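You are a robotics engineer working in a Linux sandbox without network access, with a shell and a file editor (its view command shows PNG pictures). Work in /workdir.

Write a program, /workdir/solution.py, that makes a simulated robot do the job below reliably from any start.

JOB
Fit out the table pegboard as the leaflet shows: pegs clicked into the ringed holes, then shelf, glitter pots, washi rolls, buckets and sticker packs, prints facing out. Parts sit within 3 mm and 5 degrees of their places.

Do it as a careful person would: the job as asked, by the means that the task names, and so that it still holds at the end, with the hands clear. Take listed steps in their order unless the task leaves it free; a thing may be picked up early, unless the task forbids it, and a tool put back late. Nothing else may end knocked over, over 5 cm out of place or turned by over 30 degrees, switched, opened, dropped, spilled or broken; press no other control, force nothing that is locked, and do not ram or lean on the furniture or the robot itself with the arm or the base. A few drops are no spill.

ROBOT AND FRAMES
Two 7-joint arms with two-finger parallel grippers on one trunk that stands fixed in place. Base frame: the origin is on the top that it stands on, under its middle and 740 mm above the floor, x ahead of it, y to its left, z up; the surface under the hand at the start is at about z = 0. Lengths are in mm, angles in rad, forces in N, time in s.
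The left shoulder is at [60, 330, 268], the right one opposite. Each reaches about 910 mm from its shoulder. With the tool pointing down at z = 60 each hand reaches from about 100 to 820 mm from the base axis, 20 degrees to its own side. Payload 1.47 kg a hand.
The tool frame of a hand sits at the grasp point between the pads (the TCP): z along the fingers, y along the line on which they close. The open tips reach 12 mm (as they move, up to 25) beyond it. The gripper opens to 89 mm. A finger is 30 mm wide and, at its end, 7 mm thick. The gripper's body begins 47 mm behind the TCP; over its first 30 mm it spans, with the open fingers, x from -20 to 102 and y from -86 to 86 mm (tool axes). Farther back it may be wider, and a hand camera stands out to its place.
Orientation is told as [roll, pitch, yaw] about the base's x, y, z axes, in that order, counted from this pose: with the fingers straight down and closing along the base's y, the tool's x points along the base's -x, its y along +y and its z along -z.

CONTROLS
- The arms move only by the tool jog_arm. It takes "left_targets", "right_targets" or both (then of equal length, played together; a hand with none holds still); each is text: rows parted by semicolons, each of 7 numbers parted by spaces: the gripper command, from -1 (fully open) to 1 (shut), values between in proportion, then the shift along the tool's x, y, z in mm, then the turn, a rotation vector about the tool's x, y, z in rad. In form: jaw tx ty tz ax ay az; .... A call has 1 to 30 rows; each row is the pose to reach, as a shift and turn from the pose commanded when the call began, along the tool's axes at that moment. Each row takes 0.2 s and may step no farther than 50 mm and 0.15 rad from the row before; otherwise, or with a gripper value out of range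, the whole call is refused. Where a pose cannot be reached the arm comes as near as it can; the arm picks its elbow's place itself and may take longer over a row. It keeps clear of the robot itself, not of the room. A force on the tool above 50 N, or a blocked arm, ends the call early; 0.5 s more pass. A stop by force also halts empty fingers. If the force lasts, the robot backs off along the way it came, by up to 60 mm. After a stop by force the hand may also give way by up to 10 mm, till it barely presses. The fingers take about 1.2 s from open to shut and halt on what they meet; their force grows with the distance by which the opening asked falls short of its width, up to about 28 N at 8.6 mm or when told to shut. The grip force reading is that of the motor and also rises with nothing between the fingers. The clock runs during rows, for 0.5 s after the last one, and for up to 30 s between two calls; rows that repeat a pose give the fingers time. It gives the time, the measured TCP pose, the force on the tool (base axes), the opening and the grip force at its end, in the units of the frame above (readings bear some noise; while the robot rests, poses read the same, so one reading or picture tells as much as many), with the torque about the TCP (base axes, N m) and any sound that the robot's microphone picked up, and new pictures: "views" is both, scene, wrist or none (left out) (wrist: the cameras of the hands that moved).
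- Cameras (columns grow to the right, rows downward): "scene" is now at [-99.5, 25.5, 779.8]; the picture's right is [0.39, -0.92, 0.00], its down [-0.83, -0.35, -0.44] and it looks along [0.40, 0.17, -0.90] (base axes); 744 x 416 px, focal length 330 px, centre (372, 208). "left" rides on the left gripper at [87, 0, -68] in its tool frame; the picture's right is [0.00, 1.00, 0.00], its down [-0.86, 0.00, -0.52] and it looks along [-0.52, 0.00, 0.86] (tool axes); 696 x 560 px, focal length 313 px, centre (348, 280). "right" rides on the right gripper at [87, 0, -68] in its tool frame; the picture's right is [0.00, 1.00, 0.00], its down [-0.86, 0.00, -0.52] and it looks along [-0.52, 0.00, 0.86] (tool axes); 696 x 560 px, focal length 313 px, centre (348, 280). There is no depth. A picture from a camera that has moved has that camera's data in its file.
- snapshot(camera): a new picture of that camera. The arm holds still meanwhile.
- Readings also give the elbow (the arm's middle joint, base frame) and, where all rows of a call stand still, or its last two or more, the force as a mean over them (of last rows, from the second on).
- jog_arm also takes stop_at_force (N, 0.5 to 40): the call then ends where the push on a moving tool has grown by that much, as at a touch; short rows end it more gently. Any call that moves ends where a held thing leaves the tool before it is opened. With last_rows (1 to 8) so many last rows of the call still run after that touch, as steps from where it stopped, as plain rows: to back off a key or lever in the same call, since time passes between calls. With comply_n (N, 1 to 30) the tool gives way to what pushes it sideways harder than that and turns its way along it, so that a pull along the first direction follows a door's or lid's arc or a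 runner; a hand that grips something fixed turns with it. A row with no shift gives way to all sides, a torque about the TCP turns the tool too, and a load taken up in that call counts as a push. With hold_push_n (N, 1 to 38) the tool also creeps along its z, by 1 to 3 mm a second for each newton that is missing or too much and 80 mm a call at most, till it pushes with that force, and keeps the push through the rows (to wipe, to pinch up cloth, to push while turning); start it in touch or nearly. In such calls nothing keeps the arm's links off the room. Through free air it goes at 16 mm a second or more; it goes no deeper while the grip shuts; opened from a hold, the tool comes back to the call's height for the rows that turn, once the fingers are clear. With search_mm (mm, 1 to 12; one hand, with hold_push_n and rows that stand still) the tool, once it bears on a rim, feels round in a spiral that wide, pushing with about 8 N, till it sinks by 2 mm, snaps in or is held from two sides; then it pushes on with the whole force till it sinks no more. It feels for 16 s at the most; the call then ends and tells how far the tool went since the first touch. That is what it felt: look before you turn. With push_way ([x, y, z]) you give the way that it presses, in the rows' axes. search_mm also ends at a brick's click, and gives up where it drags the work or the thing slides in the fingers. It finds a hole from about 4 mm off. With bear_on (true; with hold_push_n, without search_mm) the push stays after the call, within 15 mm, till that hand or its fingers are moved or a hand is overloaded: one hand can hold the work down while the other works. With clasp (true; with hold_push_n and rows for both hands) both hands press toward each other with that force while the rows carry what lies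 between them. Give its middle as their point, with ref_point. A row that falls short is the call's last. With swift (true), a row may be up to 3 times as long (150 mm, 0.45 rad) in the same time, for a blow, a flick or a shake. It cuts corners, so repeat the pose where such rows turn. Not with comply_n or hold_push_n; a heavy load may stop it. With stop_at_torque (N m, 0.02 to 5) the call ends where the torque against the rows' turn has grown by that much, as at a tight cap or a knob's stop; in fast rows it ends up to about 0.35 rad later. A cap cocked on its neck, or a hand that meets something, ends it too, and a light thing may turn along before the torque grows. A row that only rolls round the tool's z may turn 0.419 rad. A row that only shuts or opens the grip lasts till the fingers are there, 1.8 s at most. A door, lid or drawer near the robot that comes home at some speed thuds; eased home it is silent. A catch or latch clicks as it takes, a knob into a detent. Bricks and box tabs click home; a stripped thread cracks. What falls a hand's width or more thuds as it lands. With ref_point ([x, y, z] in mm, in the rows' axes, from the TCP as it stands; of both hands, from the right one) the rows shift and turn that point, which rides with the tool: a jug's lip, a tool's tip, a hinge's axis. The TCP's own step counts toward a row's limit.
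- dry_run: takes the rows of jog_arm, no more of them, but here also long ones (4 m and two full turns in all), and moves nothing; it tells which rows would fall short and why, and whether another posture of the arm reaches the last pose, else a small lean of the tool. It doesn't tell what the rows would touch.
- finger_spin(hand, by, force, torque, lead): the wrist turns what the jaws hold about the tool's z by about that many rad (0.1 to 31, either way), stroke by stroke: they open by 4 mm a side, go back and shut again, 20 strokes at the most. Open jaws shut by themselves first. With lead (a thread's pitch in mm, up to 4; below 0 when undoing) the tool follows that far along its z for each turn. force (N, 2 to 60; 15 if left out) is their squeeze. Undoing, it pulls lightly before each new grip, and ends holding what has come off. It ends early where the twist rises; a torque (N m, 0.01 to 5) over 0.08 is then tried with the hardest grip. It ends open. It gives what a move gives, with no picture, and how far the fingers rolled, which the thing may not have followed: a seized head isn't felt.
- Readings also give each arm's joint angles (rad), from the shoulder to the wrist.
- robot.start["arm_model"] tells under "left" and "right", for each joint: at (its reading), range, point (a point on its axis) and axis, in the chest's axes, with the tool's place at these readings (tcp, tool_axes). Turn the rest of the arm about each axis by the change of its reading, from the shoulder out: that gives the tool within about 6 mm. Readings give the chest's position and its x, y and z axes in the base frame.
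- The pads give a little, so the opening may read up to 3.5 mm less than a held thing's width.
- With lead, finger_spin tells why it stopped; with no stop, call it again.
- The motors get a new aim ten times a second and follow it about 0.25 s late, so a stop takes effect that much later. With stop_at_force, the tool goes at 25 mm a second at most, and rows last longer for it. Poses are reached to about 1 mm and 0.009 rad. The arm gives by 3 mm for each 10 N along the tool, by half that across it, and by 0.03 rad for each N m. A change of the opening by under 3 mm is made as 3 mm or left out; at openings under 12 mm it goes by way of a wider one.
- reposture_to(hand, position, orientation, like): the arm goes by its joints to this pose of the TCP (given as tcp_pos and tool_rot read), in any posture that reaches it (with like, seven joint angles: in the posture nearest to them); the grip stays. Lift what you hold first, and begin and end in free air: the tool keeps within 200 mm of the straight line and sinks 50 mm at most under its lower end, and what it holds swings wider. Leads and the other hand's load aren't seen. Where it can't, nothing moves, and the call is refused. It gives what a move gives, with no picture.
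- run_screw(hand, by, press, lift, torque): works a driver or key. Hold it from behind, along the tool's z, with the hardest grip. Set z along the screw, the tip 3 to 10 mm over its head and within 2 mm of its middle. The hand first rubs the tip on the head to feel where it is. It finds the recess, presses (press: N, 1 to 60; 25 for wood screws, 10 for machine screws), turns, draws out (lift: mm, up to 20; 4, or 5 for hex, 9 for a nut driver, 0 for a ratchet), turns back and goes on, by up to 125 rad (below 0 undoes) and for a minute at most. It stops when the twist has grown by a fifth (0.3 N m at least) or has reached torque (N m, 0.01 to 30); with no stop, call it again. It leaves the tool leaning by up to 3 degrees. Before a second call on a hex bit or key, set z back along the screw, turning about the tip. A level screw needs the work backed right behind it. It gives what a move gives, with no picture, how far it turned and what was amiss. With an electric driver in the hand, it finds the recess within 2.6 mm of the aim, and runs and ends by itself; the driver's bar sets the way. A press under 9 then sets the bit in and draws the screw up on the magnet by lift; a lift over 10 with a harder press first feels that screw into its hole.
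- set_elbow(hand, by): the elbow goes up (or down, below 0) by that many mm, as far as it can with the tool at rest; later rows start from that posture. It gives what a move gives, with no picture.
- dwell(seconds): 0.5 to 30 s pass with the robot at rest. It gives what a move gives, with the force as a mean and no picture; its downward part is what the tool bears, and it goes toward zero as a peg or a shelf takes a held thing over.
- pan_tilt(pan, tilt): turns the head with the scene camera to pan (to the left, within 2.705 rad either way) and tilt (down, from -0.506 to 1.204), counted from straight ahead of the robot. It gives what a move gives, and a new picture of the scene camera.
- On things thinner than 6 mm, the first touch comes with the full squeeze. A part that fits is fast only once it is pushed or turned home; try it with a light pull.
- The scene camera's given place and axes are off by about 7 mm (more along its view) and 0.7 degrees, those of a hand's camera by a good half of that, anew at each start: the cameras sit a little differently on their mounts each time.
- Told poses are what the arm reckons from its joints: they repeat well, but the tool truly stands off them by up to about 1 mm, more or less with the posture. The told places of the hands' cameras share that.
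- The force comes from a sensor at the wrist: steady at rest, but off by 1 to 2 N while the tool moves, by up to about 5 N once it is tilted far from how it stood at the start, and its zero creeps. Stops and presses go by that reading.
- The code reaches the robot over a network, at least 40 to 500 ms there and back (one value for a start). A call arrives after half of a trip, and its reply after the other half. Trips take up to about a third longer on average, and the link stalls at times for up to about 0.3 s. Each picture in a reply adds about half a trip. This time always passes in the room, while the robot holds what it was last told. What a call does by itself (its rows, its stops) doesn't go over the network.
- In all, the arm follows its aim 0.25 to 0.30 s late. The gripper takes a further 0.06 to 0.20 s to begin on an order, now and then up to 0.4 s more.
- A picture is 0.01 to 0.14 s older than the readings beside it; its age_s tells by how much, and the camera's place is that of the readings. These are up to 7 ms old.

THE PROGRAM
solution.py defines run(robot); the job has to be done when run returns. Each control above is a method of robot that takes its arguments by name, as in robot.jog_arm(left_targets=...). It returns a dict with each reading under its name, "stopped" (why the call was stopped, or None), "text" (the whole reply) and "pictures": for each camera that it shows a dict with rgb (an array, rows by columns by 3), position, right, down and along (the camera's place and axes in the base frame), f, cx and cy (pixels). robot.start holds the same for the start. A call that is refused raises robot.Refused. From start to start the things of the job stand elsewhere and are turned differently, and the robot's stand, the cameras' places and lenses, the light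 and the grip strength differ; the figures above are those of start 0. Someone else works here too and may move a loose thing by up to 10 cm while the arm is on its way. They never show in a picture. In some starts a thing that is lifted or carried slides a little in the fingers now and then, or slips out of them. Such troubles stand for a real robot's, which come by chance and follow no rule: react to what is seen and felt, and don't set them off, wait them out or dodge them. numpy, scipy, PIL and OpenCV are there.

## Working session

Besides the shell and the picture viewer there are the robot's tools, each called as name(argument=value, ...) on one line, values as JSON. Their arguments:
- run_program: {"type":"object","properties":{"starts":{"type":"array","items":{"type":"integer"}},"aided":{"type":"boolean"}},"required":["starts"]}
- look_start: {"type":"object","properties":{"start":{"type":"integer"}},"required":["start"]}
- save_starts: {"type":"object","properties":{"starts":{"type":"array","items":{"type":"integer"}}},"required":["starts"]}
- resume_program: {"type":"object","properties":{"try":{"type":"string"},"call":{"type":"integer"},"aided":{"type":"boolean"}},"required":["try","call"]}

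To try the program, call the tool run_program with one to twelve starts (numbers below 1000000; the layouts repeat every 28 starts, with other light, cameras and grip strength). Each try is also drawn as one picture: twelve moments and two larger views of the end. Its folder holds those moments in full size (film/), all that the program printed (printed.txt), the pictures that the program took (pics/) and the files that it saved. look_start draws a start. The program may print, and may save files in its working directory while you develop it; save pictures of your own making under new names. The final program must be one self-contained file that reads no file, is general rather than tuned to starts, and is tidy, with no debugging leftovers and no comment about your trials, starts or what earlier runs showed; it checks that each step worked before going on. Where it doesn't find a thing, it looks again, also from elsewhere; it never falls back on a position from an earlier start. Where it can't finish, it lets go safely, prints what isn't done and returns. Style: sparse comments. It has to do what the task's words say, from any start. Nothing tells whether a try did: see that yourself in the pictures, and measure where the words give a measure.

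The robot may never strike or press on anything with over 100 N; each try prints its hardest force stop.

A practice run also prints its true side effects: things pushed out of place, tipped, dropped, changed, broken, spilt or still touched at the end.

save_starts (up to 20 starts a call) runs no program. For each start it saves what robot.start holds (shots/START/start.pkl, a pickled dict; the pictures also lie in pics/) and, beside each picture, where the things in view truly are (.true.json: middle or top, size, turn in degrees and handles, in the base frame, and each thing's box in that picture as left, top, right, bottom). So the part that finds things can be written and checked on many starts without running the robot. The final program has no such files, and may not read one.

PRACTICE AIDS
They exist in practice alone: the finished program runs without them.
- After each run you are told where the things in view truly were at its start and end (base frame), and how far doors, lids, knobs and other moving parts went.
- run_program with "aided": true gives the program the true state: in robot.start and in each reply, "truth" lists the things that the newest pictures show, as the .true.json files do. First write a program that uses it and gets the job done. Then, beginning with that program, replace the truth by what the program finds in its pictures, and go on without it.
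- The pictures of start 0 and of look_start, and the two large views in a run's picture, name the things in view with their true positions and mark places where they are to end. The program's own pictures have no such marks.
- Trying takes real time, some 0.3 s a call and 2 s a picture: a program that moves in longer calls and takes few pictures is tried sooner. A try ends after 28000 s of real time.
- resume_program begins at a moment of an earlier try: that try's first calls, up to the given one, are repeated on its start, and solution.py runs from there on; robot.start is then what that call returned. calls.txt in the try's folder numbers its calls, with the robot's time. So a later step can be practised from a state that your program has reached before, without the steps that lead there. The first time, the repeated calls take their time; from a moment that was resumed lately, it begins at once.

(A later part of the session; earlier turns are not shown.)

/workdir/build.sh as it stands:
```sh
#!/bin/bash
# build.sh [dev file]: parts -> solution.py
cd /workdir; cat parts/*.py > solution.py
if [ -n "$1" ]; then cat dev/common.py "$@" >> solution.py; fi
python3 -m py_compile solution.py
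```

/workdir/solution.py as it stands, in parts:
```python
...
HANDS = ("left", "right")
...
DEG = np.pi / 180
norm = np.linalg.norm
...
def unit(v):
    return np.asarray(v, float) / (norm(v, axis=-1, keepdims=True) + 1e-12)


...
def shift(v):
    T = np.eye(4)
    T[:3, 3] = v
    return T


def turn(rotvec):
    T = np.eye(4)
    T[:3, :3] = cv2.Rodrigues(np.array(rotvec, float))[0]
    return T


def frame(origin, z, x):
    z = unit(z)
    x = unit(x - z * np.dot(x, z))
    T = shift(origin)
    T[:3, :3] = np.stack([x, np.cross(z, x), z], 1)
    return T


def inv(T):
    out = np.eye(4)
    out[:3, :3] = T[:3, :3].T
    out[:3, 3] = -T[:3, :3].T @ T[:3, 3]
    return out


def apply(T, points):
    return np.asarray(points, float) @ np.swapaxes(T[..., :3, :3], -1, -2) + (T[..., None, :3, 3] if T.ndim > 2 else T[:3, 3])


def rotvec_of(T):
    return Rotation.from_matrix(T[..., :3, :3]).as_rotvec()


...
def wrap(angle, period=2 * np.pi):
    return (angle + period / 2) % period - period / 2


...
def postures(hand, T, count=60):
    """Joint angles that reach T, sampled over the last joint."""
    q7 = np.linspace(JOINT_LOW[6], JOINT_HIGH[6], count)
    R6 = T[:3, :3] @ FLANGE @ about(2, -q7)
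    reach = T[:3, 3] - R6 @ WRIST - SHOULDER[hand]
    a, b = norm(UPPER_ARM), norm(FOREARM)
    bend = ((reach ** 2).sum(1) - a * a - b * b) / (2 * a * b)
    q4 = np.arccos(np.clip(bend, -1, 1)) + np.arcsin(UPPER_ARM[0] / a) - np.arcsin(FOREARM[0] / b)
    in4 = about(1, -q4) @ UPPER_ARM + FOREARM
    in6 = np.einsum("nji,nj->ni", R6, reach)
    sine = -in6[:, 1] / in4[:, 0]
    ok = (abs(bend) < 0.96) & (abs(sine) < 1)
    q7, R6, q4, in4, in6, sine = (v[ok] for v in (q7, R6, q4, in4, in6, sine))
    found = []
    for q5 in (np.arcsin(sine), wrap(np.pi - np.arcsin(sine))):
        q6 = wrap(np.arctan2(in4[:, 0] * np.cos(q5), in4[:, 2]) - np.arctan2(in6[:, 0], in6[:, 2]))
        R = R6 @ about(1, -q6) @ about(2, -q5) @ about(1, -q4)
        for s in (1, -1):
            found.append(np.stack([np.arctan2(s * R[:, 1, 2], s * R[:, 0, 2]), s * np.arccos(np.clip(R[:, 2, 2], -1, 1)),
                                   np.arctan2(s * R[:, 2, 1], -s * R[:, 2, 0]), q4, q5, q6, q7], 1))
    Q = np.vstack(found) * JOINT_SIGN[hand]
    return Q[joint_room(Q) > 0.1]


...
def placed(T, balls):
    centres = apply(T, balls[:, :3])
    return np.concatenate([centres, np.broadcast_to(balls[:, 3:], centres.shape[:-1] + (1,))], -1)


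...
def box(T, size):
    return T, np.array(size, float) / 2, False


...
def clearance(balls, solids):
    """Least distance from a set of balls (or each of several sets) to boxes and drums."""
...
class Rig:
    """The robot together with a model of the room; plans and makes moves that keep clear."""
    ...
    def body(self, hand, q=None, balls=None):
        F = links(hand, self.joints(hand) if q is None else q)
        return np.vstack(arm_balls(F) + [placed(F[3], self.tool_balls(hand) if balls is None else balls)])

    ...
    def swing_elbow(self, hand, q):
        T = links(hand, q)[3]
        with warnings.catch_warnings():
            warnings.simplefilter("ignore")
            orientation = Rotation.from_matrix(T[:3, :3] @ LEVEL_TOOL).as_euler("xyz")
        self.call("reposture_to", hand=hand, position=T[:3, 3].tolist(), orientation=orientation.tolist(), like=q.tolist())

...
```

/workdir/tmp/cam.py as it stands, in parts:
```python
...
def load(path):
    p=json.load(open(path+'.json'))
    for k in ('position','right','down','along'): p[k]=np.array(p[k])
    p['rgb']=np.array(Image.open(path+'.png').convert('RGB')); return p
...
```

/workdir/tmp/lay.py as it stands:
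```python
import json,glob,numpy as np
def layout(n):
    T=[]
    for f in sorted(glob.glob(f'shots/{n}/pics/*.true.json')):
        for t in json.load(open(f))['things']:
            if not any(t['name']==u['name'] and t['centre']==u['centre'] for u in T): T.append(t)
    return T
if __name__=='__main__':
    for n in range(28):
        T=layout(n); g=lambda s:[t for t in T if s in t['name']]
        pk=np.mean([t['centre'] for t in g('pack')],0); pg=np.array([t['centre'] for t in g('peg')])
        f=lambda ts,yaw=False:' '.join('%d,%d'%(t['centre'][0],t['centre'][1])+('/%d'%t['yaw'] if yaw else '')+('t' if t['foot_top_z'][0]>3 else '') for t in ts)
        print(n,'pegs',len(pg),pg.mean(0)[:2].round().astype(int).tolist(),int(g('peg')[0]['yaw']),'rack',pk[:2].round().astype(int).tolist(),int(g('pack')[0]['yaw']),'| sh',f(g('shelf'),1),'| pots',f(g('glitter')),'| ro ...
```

```bash
cd /workdir && cat > parts/40_shapes.py <<'E'
# ---------------------------------------------------------------- shapes

def ring_of(count):
    angles = (np.arange(count) + 0.5) * 2 * np.pi / count
    return np.stack([np.cos(angles), np.sin(angles), 0 * angles], 1)


def columns(*parts):
    parts = [np.atleast_2d(np.array(p, float)) for p in parts]
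    return np.hstack([np.broadcast_to(p, (max(map(len, parts)), p.shape[1])) for p in parts])


def rim(centre, radius, count, face=Z, wall=True):
    """Edge samples (point, tangent, the normals on either side) of a level circle."""
    out = ring_of(count)
    return columns(centre + radius * out, np.cross(Z, out), face, out if wall else face)


def edge(a, b, one, other, count):
    a, b = np.array(a, float), np.array(b, float)
    return columns(a + (b - a) * ((np.arange(count) + 0.5) / count)[:, None], unit(b - a), one, other)


def cuboid(size, centre=(0, 0, 0), spacing=8.0):
    half, axes, rows = np.array(size, float) / 2, np.eye(3), []
    for i, s, t in itertools.product(range(3), (1, -1), (1, -1)):
        one, other = s * axes[i - 1], t * axes[i - 2]
        middle = centre + (one + other) * half
        rows.append(edge(middle - axes[i] * half, middle + axes[i] * half, one, other, int(size[i] / spacing + 0.5)))
    return np.vstack(rows)


def tube(centre, heights, radii):
    """Flank samples (point on the axis, axis, radius, slope) of an upright cylinder or cone."""
    heights, radii = np.array(heights, float), np.broadcast_to(radii, len(heights))
    slope = (radii[-1] - radii[0]) / (heights[-1] - heights[0])
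    return columns(centre + heights[:, None] * Z, Z, radii[:, None], slope)


def wall(height, radius, count):
    return columns(height * Z + radius * ring_of(count), ring_of(count))


def moved(T, rows):
    rows = rows.reshape(len(rows), -1, 3) @ T[:3, :3].T
    rows[:, 0] += T[:3, 3]
    return rows.reshape(len(rows), -1)


class Shape:
    """How a kind of thing looks and how much room it takes, in its own frame."""

    def __init__(self, edges, patches, solids=(), tubes=()):
        self.edges = np.vstack(edges)
        self.tubes = np.vstack([np.zeros((0, 8)), *tubes])
        self.patches = patches
        self.solids = list(solids)

    def outline(self, eyes):
        """Points and tangents of the outline as seen from each eye, and which of them face it."""
        eyes = eyes[:, None]
        point, tangent, one, other = np.split(self.edges, 4, 1)
        sight = unit(eyes - point)
        facing = [np.maximum((sight * one).sum(2), (sight * other).sum(2)) > 0.08]
        points, tangents = [np.broadcast_to(point, sight.shape)], [np.broadcast_to(tangent, sight.shape)]
        centre, axis, radius, slope = np.split(self.tubes, [3, 6, 7], 1)
        along = ((eyes - centre) * axis).sum(2, keepdims=True)
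        across = eyes - centre - along * axis
        cosine = (radius + slope * along) / (norm(across, axis=2, keepdims=True) + 1e-9)
        for s in (1, -1):
            out = cosine * unit(across) + s * np.sqrt(np.clip(1 - cosine ** 2, 0, 1)) * np.cross(axis, unit(across))
            points.append(centre + radius * out)
            tangents.append(axis + slope * out)
            facing.append(abs(cosine[..., 0]) < 0.8)
        return np.concatenate(points, 1), np.concatenate(tangents, 1), np.concatenate(facing, 1)

    def at(self, pose):
        return [(pose @ T, half, is_round) for T, half, is_round in self.solids]

    def balls(self):
        rows = []
        for T, half, is_round in self.solids:
            radius = np.clip(half.min(), 5, 15)
            inner = np.maximum(half - radius, 0)
            grid = np.array(list(itertools.product(*(np.linspace(-h, h, int(np.ceil(h / radius)) + 1) for h in inner))))
            if is_round:
                grid[:, :2] *= np.minimum(1, inner[0] / (norm(grid[:, :2], axis=1, keepdims=True) + 1e-9))
            rows.append(columns(apply(T, grid), radius * 1.2))
        return np.vstack(rows)


# The board's frame sits on its face at the middle hole of the lowest row: x into it, y left, z up.
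PITCH, LOWEST_ROW = 70.0, 100.0
RINGED = [(0, 0), (1, 0), (2, 0), (4, 1), (6, 1), (0, 2), (2, 2), (4, 3), (6, 3)]
OUT_OF_BOARD = frame((0, 0, 0), -X, Z)


def hole(column, row):
    return np.array([0.0, (3 - column) * PITCH, row * PITCH])


def board_shape():
    edges, patches = [], {"teal": [], "dark": [], "yellow": [], "white": []}
    for place in itertools.product(range(7), range(4)):
        T = shift(hole(*place)) @ OUT_OF_BOARD
        edges.append(moved(T, rim(0 * Z, 11.2 if place in RINGED else 6.15, 12, wall=False)))
        if place in RINGED:
            patches["teal"].append(moved(T, columns(8.7 * ring_of(4), Z)))
        else:
            patches["dark"].append(moved(T, columns(0 * Z, Z)))
        patches["yellow" if place[1] % 2 else "white"].append(moved(T, columns(26 * ring_of(4), Z)))
    solids = [box(shift((150, 0, 77.5)), (303, 526, 357))] + [box(shift((14, s * 252, -94)), (150, 34, 13)) for s in (1, -1)]
    return Shape(edges, {name: np.vstack(rows) for name, rows in patches.items()}, solids)


BOARD = board_shape()
BACK_WALL = box(shift((460, 0, 400)), (600, 4000, 2000))
LEAFLET = box(shift((-72, -525, -100)) @ turn(Y * 30 * DEG) @ shift((100, 0, 165)), (204, 470, 350))
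CLOTHES = box(shift((-330, -900, -100)), (520, 860, 110))



E
cat > parts/50_sight.py <<'E'
# ---------------------------------------------------------------- seeing

# hue and its tolerance in degrees, saturation range, brightness range (white is 1)
COLOURS = {
    "white": (0, 360, 0.0, 0.25, 0.55, 9), "dark": (0, 360, 0.0, 1.1, 0.0, 0.5), "yellow": (48, 14, 0.5, 1.1, 0.4, 9),
    "teal": (165, 30, 0.3, 1.1, 0.12, 9),
}
CELL = 4


def within(value, low, high, soft):
    return np.clip(np.minimum(value - low, high - value) / soft + 1, 0, 1)


def sample(image, uv):
    flat = (uv.reshape(-1, 2) - 0.5).astype(np.float32)
    flat = np.vstack([flat, np.zeros((-len(flat) % 1024 + 1024, 2), np.float32)]).reshape(-1, 1024, 2)
    values = cv2.remap(image, flat, None, cv2.INTER_LINEAR, borderMode=cv2.BORDER_REPLICATE)
    return values.reshape((-1,) + image.shape[2:])[:uv.size // 2].reshape(uv.shape[:-1] + image.shape[2:])


class View:
    """One picture with the pose of its camera, and what of it the robot hides."""

    def __init__(self, picture, camera, mount, white, body):
        self.camera = camera
        self.told = frame(picture["position"], picture["along"], np.array(picture["right"], float))
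        self.pose = self.told @ mount
        self.f, self.centre = picture["f"], np.array([picture["cx"], picture["cy"]], float)
        self.rgb = np.asarray(picture["rgb"])[..., :3]
        self.size = np.array(self.rgb.shape[1::-1])
        smooth = cv2.GaussianBlur(self.rgb.astype(np.float32), (0, 0), 0.7)
        self.slopes = [cv2.Sobel(smooth, cv2.CV_32F, i, 1 - i, ksize=3, scale=0.125) for i in (1, 0)]
        self.level = cv2.GaussianBlur(smooth.max(2), (0, 0), 2.0) + 30
        gx, gy = (g / self.level[..., None] for g in self.slopes)
        xx, xy, yy = (cv2.GaussianBlur((a * b).sum(2), (0, 0), 0.8) for a, b in ((gx, gx), (gx, gy), (gy, gy)))
        self.grain = np.dstack([xx - yy, 2 * xy]) / (xx + yy + 0.03 ** 2)[..., None]
        self.balance(white)
        self.body_depth = self.depth_of(placed(inv(self.pose), body))

    def balance(self, white=None):
        smooth = cv2.GaussianBlur(self.rgb.astype(np.float32), (0, 0), 0.8)
        if white is None:
            least = smooth.min(2)
            white = np.median(smooth[(least > np.percentile(least, 75)) & (least <= np.percentile(least, 92))], 0)
        self.hsv = cv2.cvtColor(smooth / np.float32(white), cv2.COLOR_RGB2HSV)
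        self.tints = {}

    def depth_of(self, balls):
        u, v = np.meshgrid(*(np.arange(CELL / 2, n + CELL, CELL) for n in self.size))
        rays = unit(np.dstack([(u - self.centre[0]) / self.f, (v - self.centre[1]) / self.f, np.ones_like(u)])).astype(np.float32)
        balls = balls[(balls[:, 2] > -balls[:, 3] / 2) & (norm(balls[:, :3], axis=1) > balls[:, 3] + 22)].astype(np.float32)
        along = rays @ balls[:, :3].T
        hit = ((balls[:, :3] ** 2).sum(1) - along ** 2 < (balls[:, 3] + 1.5) ** 2) & (along > 0)
        return np.where(hit, along - 25, 1e4).min(2, initial=1e4)

    def tint(self, name):
        if name not in self.tints:
            hue, spread, pale, deep, dim, bright = COLOURS[name]
            h, s, v = np.moveaxis(self.hsv, 2, 0)
            self.tints[name] = (within(wrap(h - hue, 360), -spread, spread, 8) * within(s, pale, deep, 0.1)
                                * within(v, dim, bright, 0.1)).astype(np.float32)
        return self.tints[name]

    def pixels(self, points):
        return self.centre + self.f * points[..., :2] / np.maximum(points[..., 2:], 1)

    def shows(self, points, uv):
        """Whether points (camera frame) are in the picture and not behind the robot."""
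        cell = (np.clip(uv, 0, self.size - 1) / CELL).astype(int)
        inside = (uv > 4).all(-1) & (uv < self.size - 4).all(-1) & (points[..., 2] > 20)
        return inside & (norm(points, axis=-1) < self.body_depth[cell[..., 1], cell[..., 0]])

    def sees(self, points):
        points = apply(inv(self.pose), points)
        return self.shows(points, self.pixels(points))

    def covered(self, points, solids):
        """Whether solids lie between points (base frame) and the camera."""
        if not solids or not len(points):
            return np.zeros(len(points), bool)
        to_eye = self.pose[:3, 3] - points
        along = np.minimum(np.r_[np.arange(6, 120, 5), np.arange(120, 330, 14)], norm(to_eye, axis=1)[:, None] - 25)
        rays = points[:, None] + unit(to_eye)[:, None] * along[..., None]
        return clearance(np.dstack([rays, 0 * along]), solids) < 0

    def trace(self, shape, T):
        """The outline of a shape at poses T (camera frame): its points, pixels, normals and what is in sight."""
        local, tangents, facing = shape.outline(-np.einsum("nji,nj->ni", T[:, :3, :3], T[:, :3, 3]))
        points = apply(T, local)
        uv = self.pixels(points)
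        way = unit(self.pixels(points + tangents @ np.swapaxes(T[:, :3, :3], 1, 2)) - uv)
        return local, points, uv, way[..., ::-1] * (1, -1), facing & self.shows(points, uv)

    def outline_match(self, shape, poses, hidden=None):
        _, _, uv, normal, seen = self.trace(shape, inv(self.pose) @ poses)
        seen = seen if hidden is None else seen & ~hidden
        grain = sample(self.grain, uv)
        match = grain[..., 0] * (normal[..., 0] ** 2 - normal[..., 1] ** 2) + 2 * grain[..., 1] * normal.prod(-1)
        return (np.maximum(match, 0) ** 2 * seen).sum(1) / seen.shape[1], seen.mean(1)

    def colour_match(self, shape, colour, poses):
        T, total, weight = inv(self.pose) @ poses, 0, 0
        for name, rows in shape.patches.items():
            points = apply(T, rows[:, :3])
            uv = self.pixels(points)
            seen = self.shows(points, uv) & ((rows[:, 3:] @ np.swapaxes(T[:, :3, :3], 1, 2) * unit(points)).sum(2) < -0.25)
            total = total + (sample(self.tint(colour if name == "own" else name), uv) * seen).mean(1)
            weight = weight + seen.mean(1)
        return total / len(shape.patches), weight / len(shape.patches)

    def edge_offsets(self, uv, normal, reach):
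        """How far along each normal the likeliest edge lies (pixels), and how clear it is."""
        steps = np.linspace(-1, 1, 21)
        way = normal[..., ::-1] * (1, -1)
        at = uv[:, None, None] + (normal * reach[:, None])[:, None, None] * steps[:, None, None] + way[:, None, None] * [[-1.3], [0], [1.3]]
        slope = sum(sample(g, at).mean(2) * normal[:, i, None, None] for i, g in enumerate(self.slopes))
        slope = norm(slope, axis=2)
        strength = slope / sample(self.level, uv)[:, None]
        strength = strength / (strength + 0.03)
        peaks = (slope[:, 1:-1] >= slope[:, :-2]) & (slope[:, 1:-1] > slope[:, 2:])
        merit = peaks * strength[:, 1:-1] ** 2 * np.exp(-steps[1:-1] ** 2)
        n, k = np.arange(len(uv)), merit.argmax(1) + 1
        before, top, after = slope[n, k - 1], slope[n, k], slope[n, k + 1]
        fraction = np.clip(0.5 * (before - after) / (before - 2 * top + after - 1e-9), -0.5, 0.5)
        return (steps[k] + fraction * 0.1) * reach, strength[n, k] ** 2 * peaks.any(1)


def nudge(x):
    return shift(x[:3]) @ turn(x[3:])


def adjust(sights, sigma, reaches, solids=()):
    """Values x, with spread sigma about zero, that lay outlines on edges. A sight is (view, shape, x -> pose in camera)."""
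    sigma = np.array(sigma, float)
    x, hidden = np.zeros(len(sigma)), {}
    for reach in reaches:
        rows = []
        for n, (view, shape, place) in enumerate(sights):
            T = place(x * sigma)
            local, points, uv, normal, seen = (v[0] for v in view.trace(shape, T[None]))
            if n not in hidden:
                hidden[n] = view.covered(apply(view.pose, points), solids)
            local, points, uv, normal = (v[seen & ~hidden[n]] for v in (local, points, uv, normal))
            if len(uv) < 4:
                continue
            span = np.maximum(reach * view.f / points[:, 2], 2.0)
            offset, clear = view.edge_offsets(uv, normal, span)
            slopes = [((view.pixels(apply(place((x + d) * sigma), local)) - uv) * normal).sum(1) * 100 for d in np.eye(len(x)) / 100]
            rows.append(np.column_stack([offset, clear * min(1, 120 / len(uv)), span, *slopes]))
        if not rows:
            break
        rows = np.vstack(rows)
        offset, clear, span, J = *rows[:, :3].T, rows[:, 3:]
        step = 0 * x
        for scale in (0.6, 0.4, 0.3, 0.25):
            weight = clear / (1 + ((offset - J @ step) / (scale * span)) ** 2) ** 2
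            step = np.linalg.solve(J.T * weight @ J + np.eye(len(x)), J.T * weight @ offset - x)
        x = x + step
    return x * sigma


def fit(shape, pose, views, sigma, axes=np.eye(4), reaches=(5, 3, 1.5, 0.8, 0.8), solids=()):
    """The pose near the given one that suits the views best; sigma is its spread along and about the given axes."""
    pivot = shift(pose[:3, 3] - axes[:3, 3]) @ axes

    def changed(x):
        return pivot @ nudge(x) @ inv(pivot) @ pose

    sights = [(view, shape, lambda x, view=view: inv(view.pose) @ changed(x)) for view in views]
    return changed(adjust(sights, sigma, reaches, solids))


def likeness(shape, colour, poses, views, outline=True, solids=None):
    """How well a thing at each pose explains the views: by its colours, and by its outline."""
    sums = np.zeros((2, 2, len(poses)))
    for view in views:
        for i in range(0, len(poses), 4000):
            some = poses[i:i + 4000]
            sums[0, :, i:i + 4000] += view.colour_match(shape, colour, some)
            if outline:
                hidden = None
                if solids:
                    hidden = view.covered(apply(view.pose, view.trace(shape, inv(view.pose) @ some)[1][0]), solids)
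                sums[1, :, i:i + 4000] += view.outline_match(shape, some, hidden)
    return sums[:, 0] / (sums[:, 1] + 0.04)


def jitter(poses, sigma, copies, random, axes=np.eye(4)):
    poses = np.repeat(poses, copies, 0)
    noise = random.normal(0, 1, (len(poses), 6)) * sigma
    noise[::copies] = 0
    poses[:, :3, 3] += noise[:, :3] @ axes[:3, :3].T
    poses[:, :3, :3] = Rotation.from_rotvec(noise[:, 3:] @ axes[:3, :3].T).as_matrix() @ poses[:, :3, :3]
    return poses


def locate(shape, colour, seeds, views, sigma, axes=np.eye(4), solids=(), count=3):
    """The likeliest poses near any of the seeds, as (likeness, pose), best first."""
    random, sigma = np.random.default_rng(0), np.array(sigma, float)
    poses = seeds[np.argsort(-likeness(shape, colour, seeds, views, False)[0])[:900]]
    for keep, scale in ((150, 0.6), (60, 0.3), (200, 0)):
        poses = poses[np.argsort(-likeness(shape, colour, poses, views).prod(0))[:keep]]
        if scale:
            poses = jitter(poses, sigma * scale, 6, random, axes)
    found = []
    while len(poses) and len(found) < count:
        pose = fit(shape, poses[0], views, sigma, axes, (3, 2, 1.2, 0.8, 0.8), solids)
        found.append((float(np.sqrt(likeness(shape, colour, pose[None], views, True, solids).prod())), pose))
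        apart = norm(apply(poses, shape.edges[::7, :3]).mean(1) - apply(poses[0], shape.edges[::7, :3]).mean(0), axis=1)
        poses = poses[apart > 8]
    return sorted(found, key=lambda f: -f[0])


def spread_over(xs, ys, zs, yaws, rest=np.eye(4)):
    grid = np.array(list(itertools.product(xs, ys, zs)), float).reshape(-1, 3)
    poses = np.tile(np.array([turn(Z * yaw) @ rest for yaw in yaws]), (len(grid), 1, 1))
    poses[:, :3, 3] += np.repeat(grid, len(yaws), 0)
    return poses



E
cat > tmp/dbg.py <<'E'
import sys,json,pickle,time; sys.path.insert(0,'.'); sys.path.insert(0,'tmp')
from solution import *
from PIL import Image
np.set_printoptions(suppress=True,precision=2,linewidth=170)
def body_of(now):
    class R: start=now
    r=Rig(R); return np.vstack([r.body(h) for h in HANDS])
def draw(view,items,mask=True,sc=1):
    im=cv2.resize(view.rgb.copy(),None,fx=sc,fy=sc,interpolation=cv2.INTER_CUBIC)
    if mask:
        m=cv2.resize((view.body_depth<9000).astype(np.uint8),None,fx=CELL*sc,fy=CELL*sc,interpolation=cv2.INTER_NEAREST)
        cv2.drawContours(im,cv2.findContours(m,cv2.RETR_LIST,cv2.CHAIN_APPROX_NONE)[0],-1,(0,160,255),1)
    for shape,T,*c in items:
        _,_,uv,n,seen=(v[0] for v in view.trace(shape,(inv(view.pose)@T)[None]))
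        for p in uv[seen]: cv2.circle(im,tuple(((p*sc-.5)*16).astype(int).tolist()),14,c[0] if c else (255,0,255),-1,cv2.LINE_AA,4)
    return im
def sheet(ims,cols,out='tmp/m0.png',sc=1):
    h=max(i.shape[0] for i in ims);w=max(i.shape[1] for i in ims);M=np.zeros((h*-(-len(ims)//cols),w*cols,3),np.uint8)
    for k,i in enumerate(ims): M[h*(k//cols):h*(k//cols)+i.shape[0],w*(k%cols):w*(k%cols)+i.shape[1]]=i
    Image.fromarray(cv2.resize(M,None,fx=sc,fy=sc,interpolation=cv2.INTER_AREA)).save(out)
E
./build.sh; cat > tmp/t.py <<'E'
from dbg import *
from lay import layout
ims=[]
for n in range(28):
    s=pickle.load(open(f'shots/{n}/start.pkl','rb'))
    t=time.time()
    v=View(s['pictures']['scene'],'scene',np.eye(4),None,body_of(s))
    seeds=spread_over(np.arange(470,660,8),np.arange(-350,550,8),[100],np.array([-8,0,8])*DEG)
    f=locate(BOARD,None,seeds,[v],(8,8,4,.002,.002,.06))
    pk=np.mean([t['centre'] for t in layout(n) if 'pack' in t['name']],0)
    print(n,[round(a,2) for a,_ in f],f[0][1][:3,3],(rotvec_of(f[0][1])/DEG).round(1),(f[0][1][:3,3]-pk)[:2],round(time.time()-t,1))
    if n in (2,19): ims+=[draw(v,[(BOARD,f[0][1])]),draw(View(s['pictures']['right'],'right',np.eye(4),None,body_of(s)),[(BOARD,f[0][1])])]
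sheet(ims,2)
E
python3 tmp/t.py
```

```text
0 [0.6, 0.59, 0.47] [573.07 118.86  94.12] [-0.1 -0.  -0.3] [128.07 258.86] 0.7
1 [0.48, 0.42, 0.39] [585.1  130.25 107.99] [-0.  -0.1  0.5] [140.1  270.25] 0.6
2 [0.46, 0.41, 0.39] [570.93 -71.27  96.85] [-0.  -0.1 -0.3] [125.93 268.73] 0.7
3 [0.45, 0.45, 0.41] [571.18 129.89  91.3 ] [ 0.1 -0.1  0.3] [123.18 253.39] 0.7
4 [0.55, 0.5, 0.49] [ 594.16 -164.79  100.42] [ 0.1 -0.   0.2] [149.16 275.21] 0.7
5 [0.58, 0.5, 0.49] [583.53 121.88 100.75] [0.1 0.  0.3] [138.53 261.88] 0.8
6 [0.54, 0.48, 0.46] [573.02 -59.36 101.06] [-0.  -0.  -0.2] [123.52 283.64] 0.7
7 [0.63, 0.62, 0.55] [ 511.16 -116.29  103.67] [ 0.   0.1 -0. ] [116.16 273.71] 0.6
8 [0.48, 0.48, 0.41] [575.61 230.05  96.31] [0.1 0.1 1. ] [130.61 270.05] 0.6
9 [0.42, 0.41, 0.4] [574.36 327.72  95.38] [-0.   0.1 -0.2] [129.36 267.72] 0.6
10 [0.57, 0.56, 0.55] [582.68 235.75 101.42] [ 0.  -0.2  0.2] [137.68 275.75] 0.6
11 [0.55, 0.53, 0.46] [578.51 230.78  96.41] [ 0.  -0.   0.4] [133.51 270.78] 0.6
12 [0.54, 0.53, 0.47] [579.63 127.03 103.75] [-0.  -0.  -0.8] [134.63 267.03] 0.6
13 [0.48, 0.47, 0.42] [577.43 223.07 107.41] [ 0.2 -0.   1.2] [135.43 263.07] 0.6
14 [0.56, 0.47, 0.46] [572.43  87.18  96.34] [ 0.  -0.   1.7] [127.43 277.18] 0.6
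15 [0.47, 0.47, 0.43] [576.25 222.33  97.82] [0.1 0.1 0.3] [131.25 262.33] 0.7
16 [0.55, 0.54, 0.45] [573.24 127.21 103.21] [-0.   0.  -1.1] [122.24 255.21] 0.7
17 [0.43, 0.41, 0.4] [567.15 338.38  98.34] [ 0.1 -0.   0.9] [122.15 278.38] 0.7
18 [0.52, 0.45, 0.44] [ 515.2  -126.84   92.14] [-0.1 -0.1  0.9] [120.2  263.16] 0.7
19 [0.53, 0.52, 0.48] [508.88 381.49 100.66] [-0.3  0.   0.2] [107.88 251.49] 0.8
20 [0.48, 0.44, 0.42] [ 574.3  -167.47   95.17] [-0.1 -0.1 -0.1] [163.3  268.53] 0.7
21 [0.49, 0.41, 0.41] [565.55  36.16  99.69] [ 0.   0.  -0.3] [120.55 276.16] 0.6
22 [0.56, 0.55, 0.55] [521.84 385.86 100.34] [ 0.1  0.1 -0. ] [125.84 269.86] 0.6
23 [0.52, 0.51, 0.47] [577.55 341.56 103.32] [-0.   0.  -0.2] [127.55 270.56] 0.6
24 [0.48, 0.45, 0.45] [519.26 385.91 100.55] [ 0.   0.  -0.2] [124.26 275.91] 0.6
25 [0.46, 0.44, 0.39] [520.54 127.59  92.62] [ 0.1 -0.  -1. ] [125.54 267.59] 0.7
26 [0.48, 0.48, 0.43] [571.54  33.19  99.09] [ 0. -0. -0.] [121.04 271.19] 0.8
27 [0.51, 0.45, 0.45] [571.3  -65.85 100.49] [-0.  -0.  -0.1] [126.3  274.15] 0.8
```

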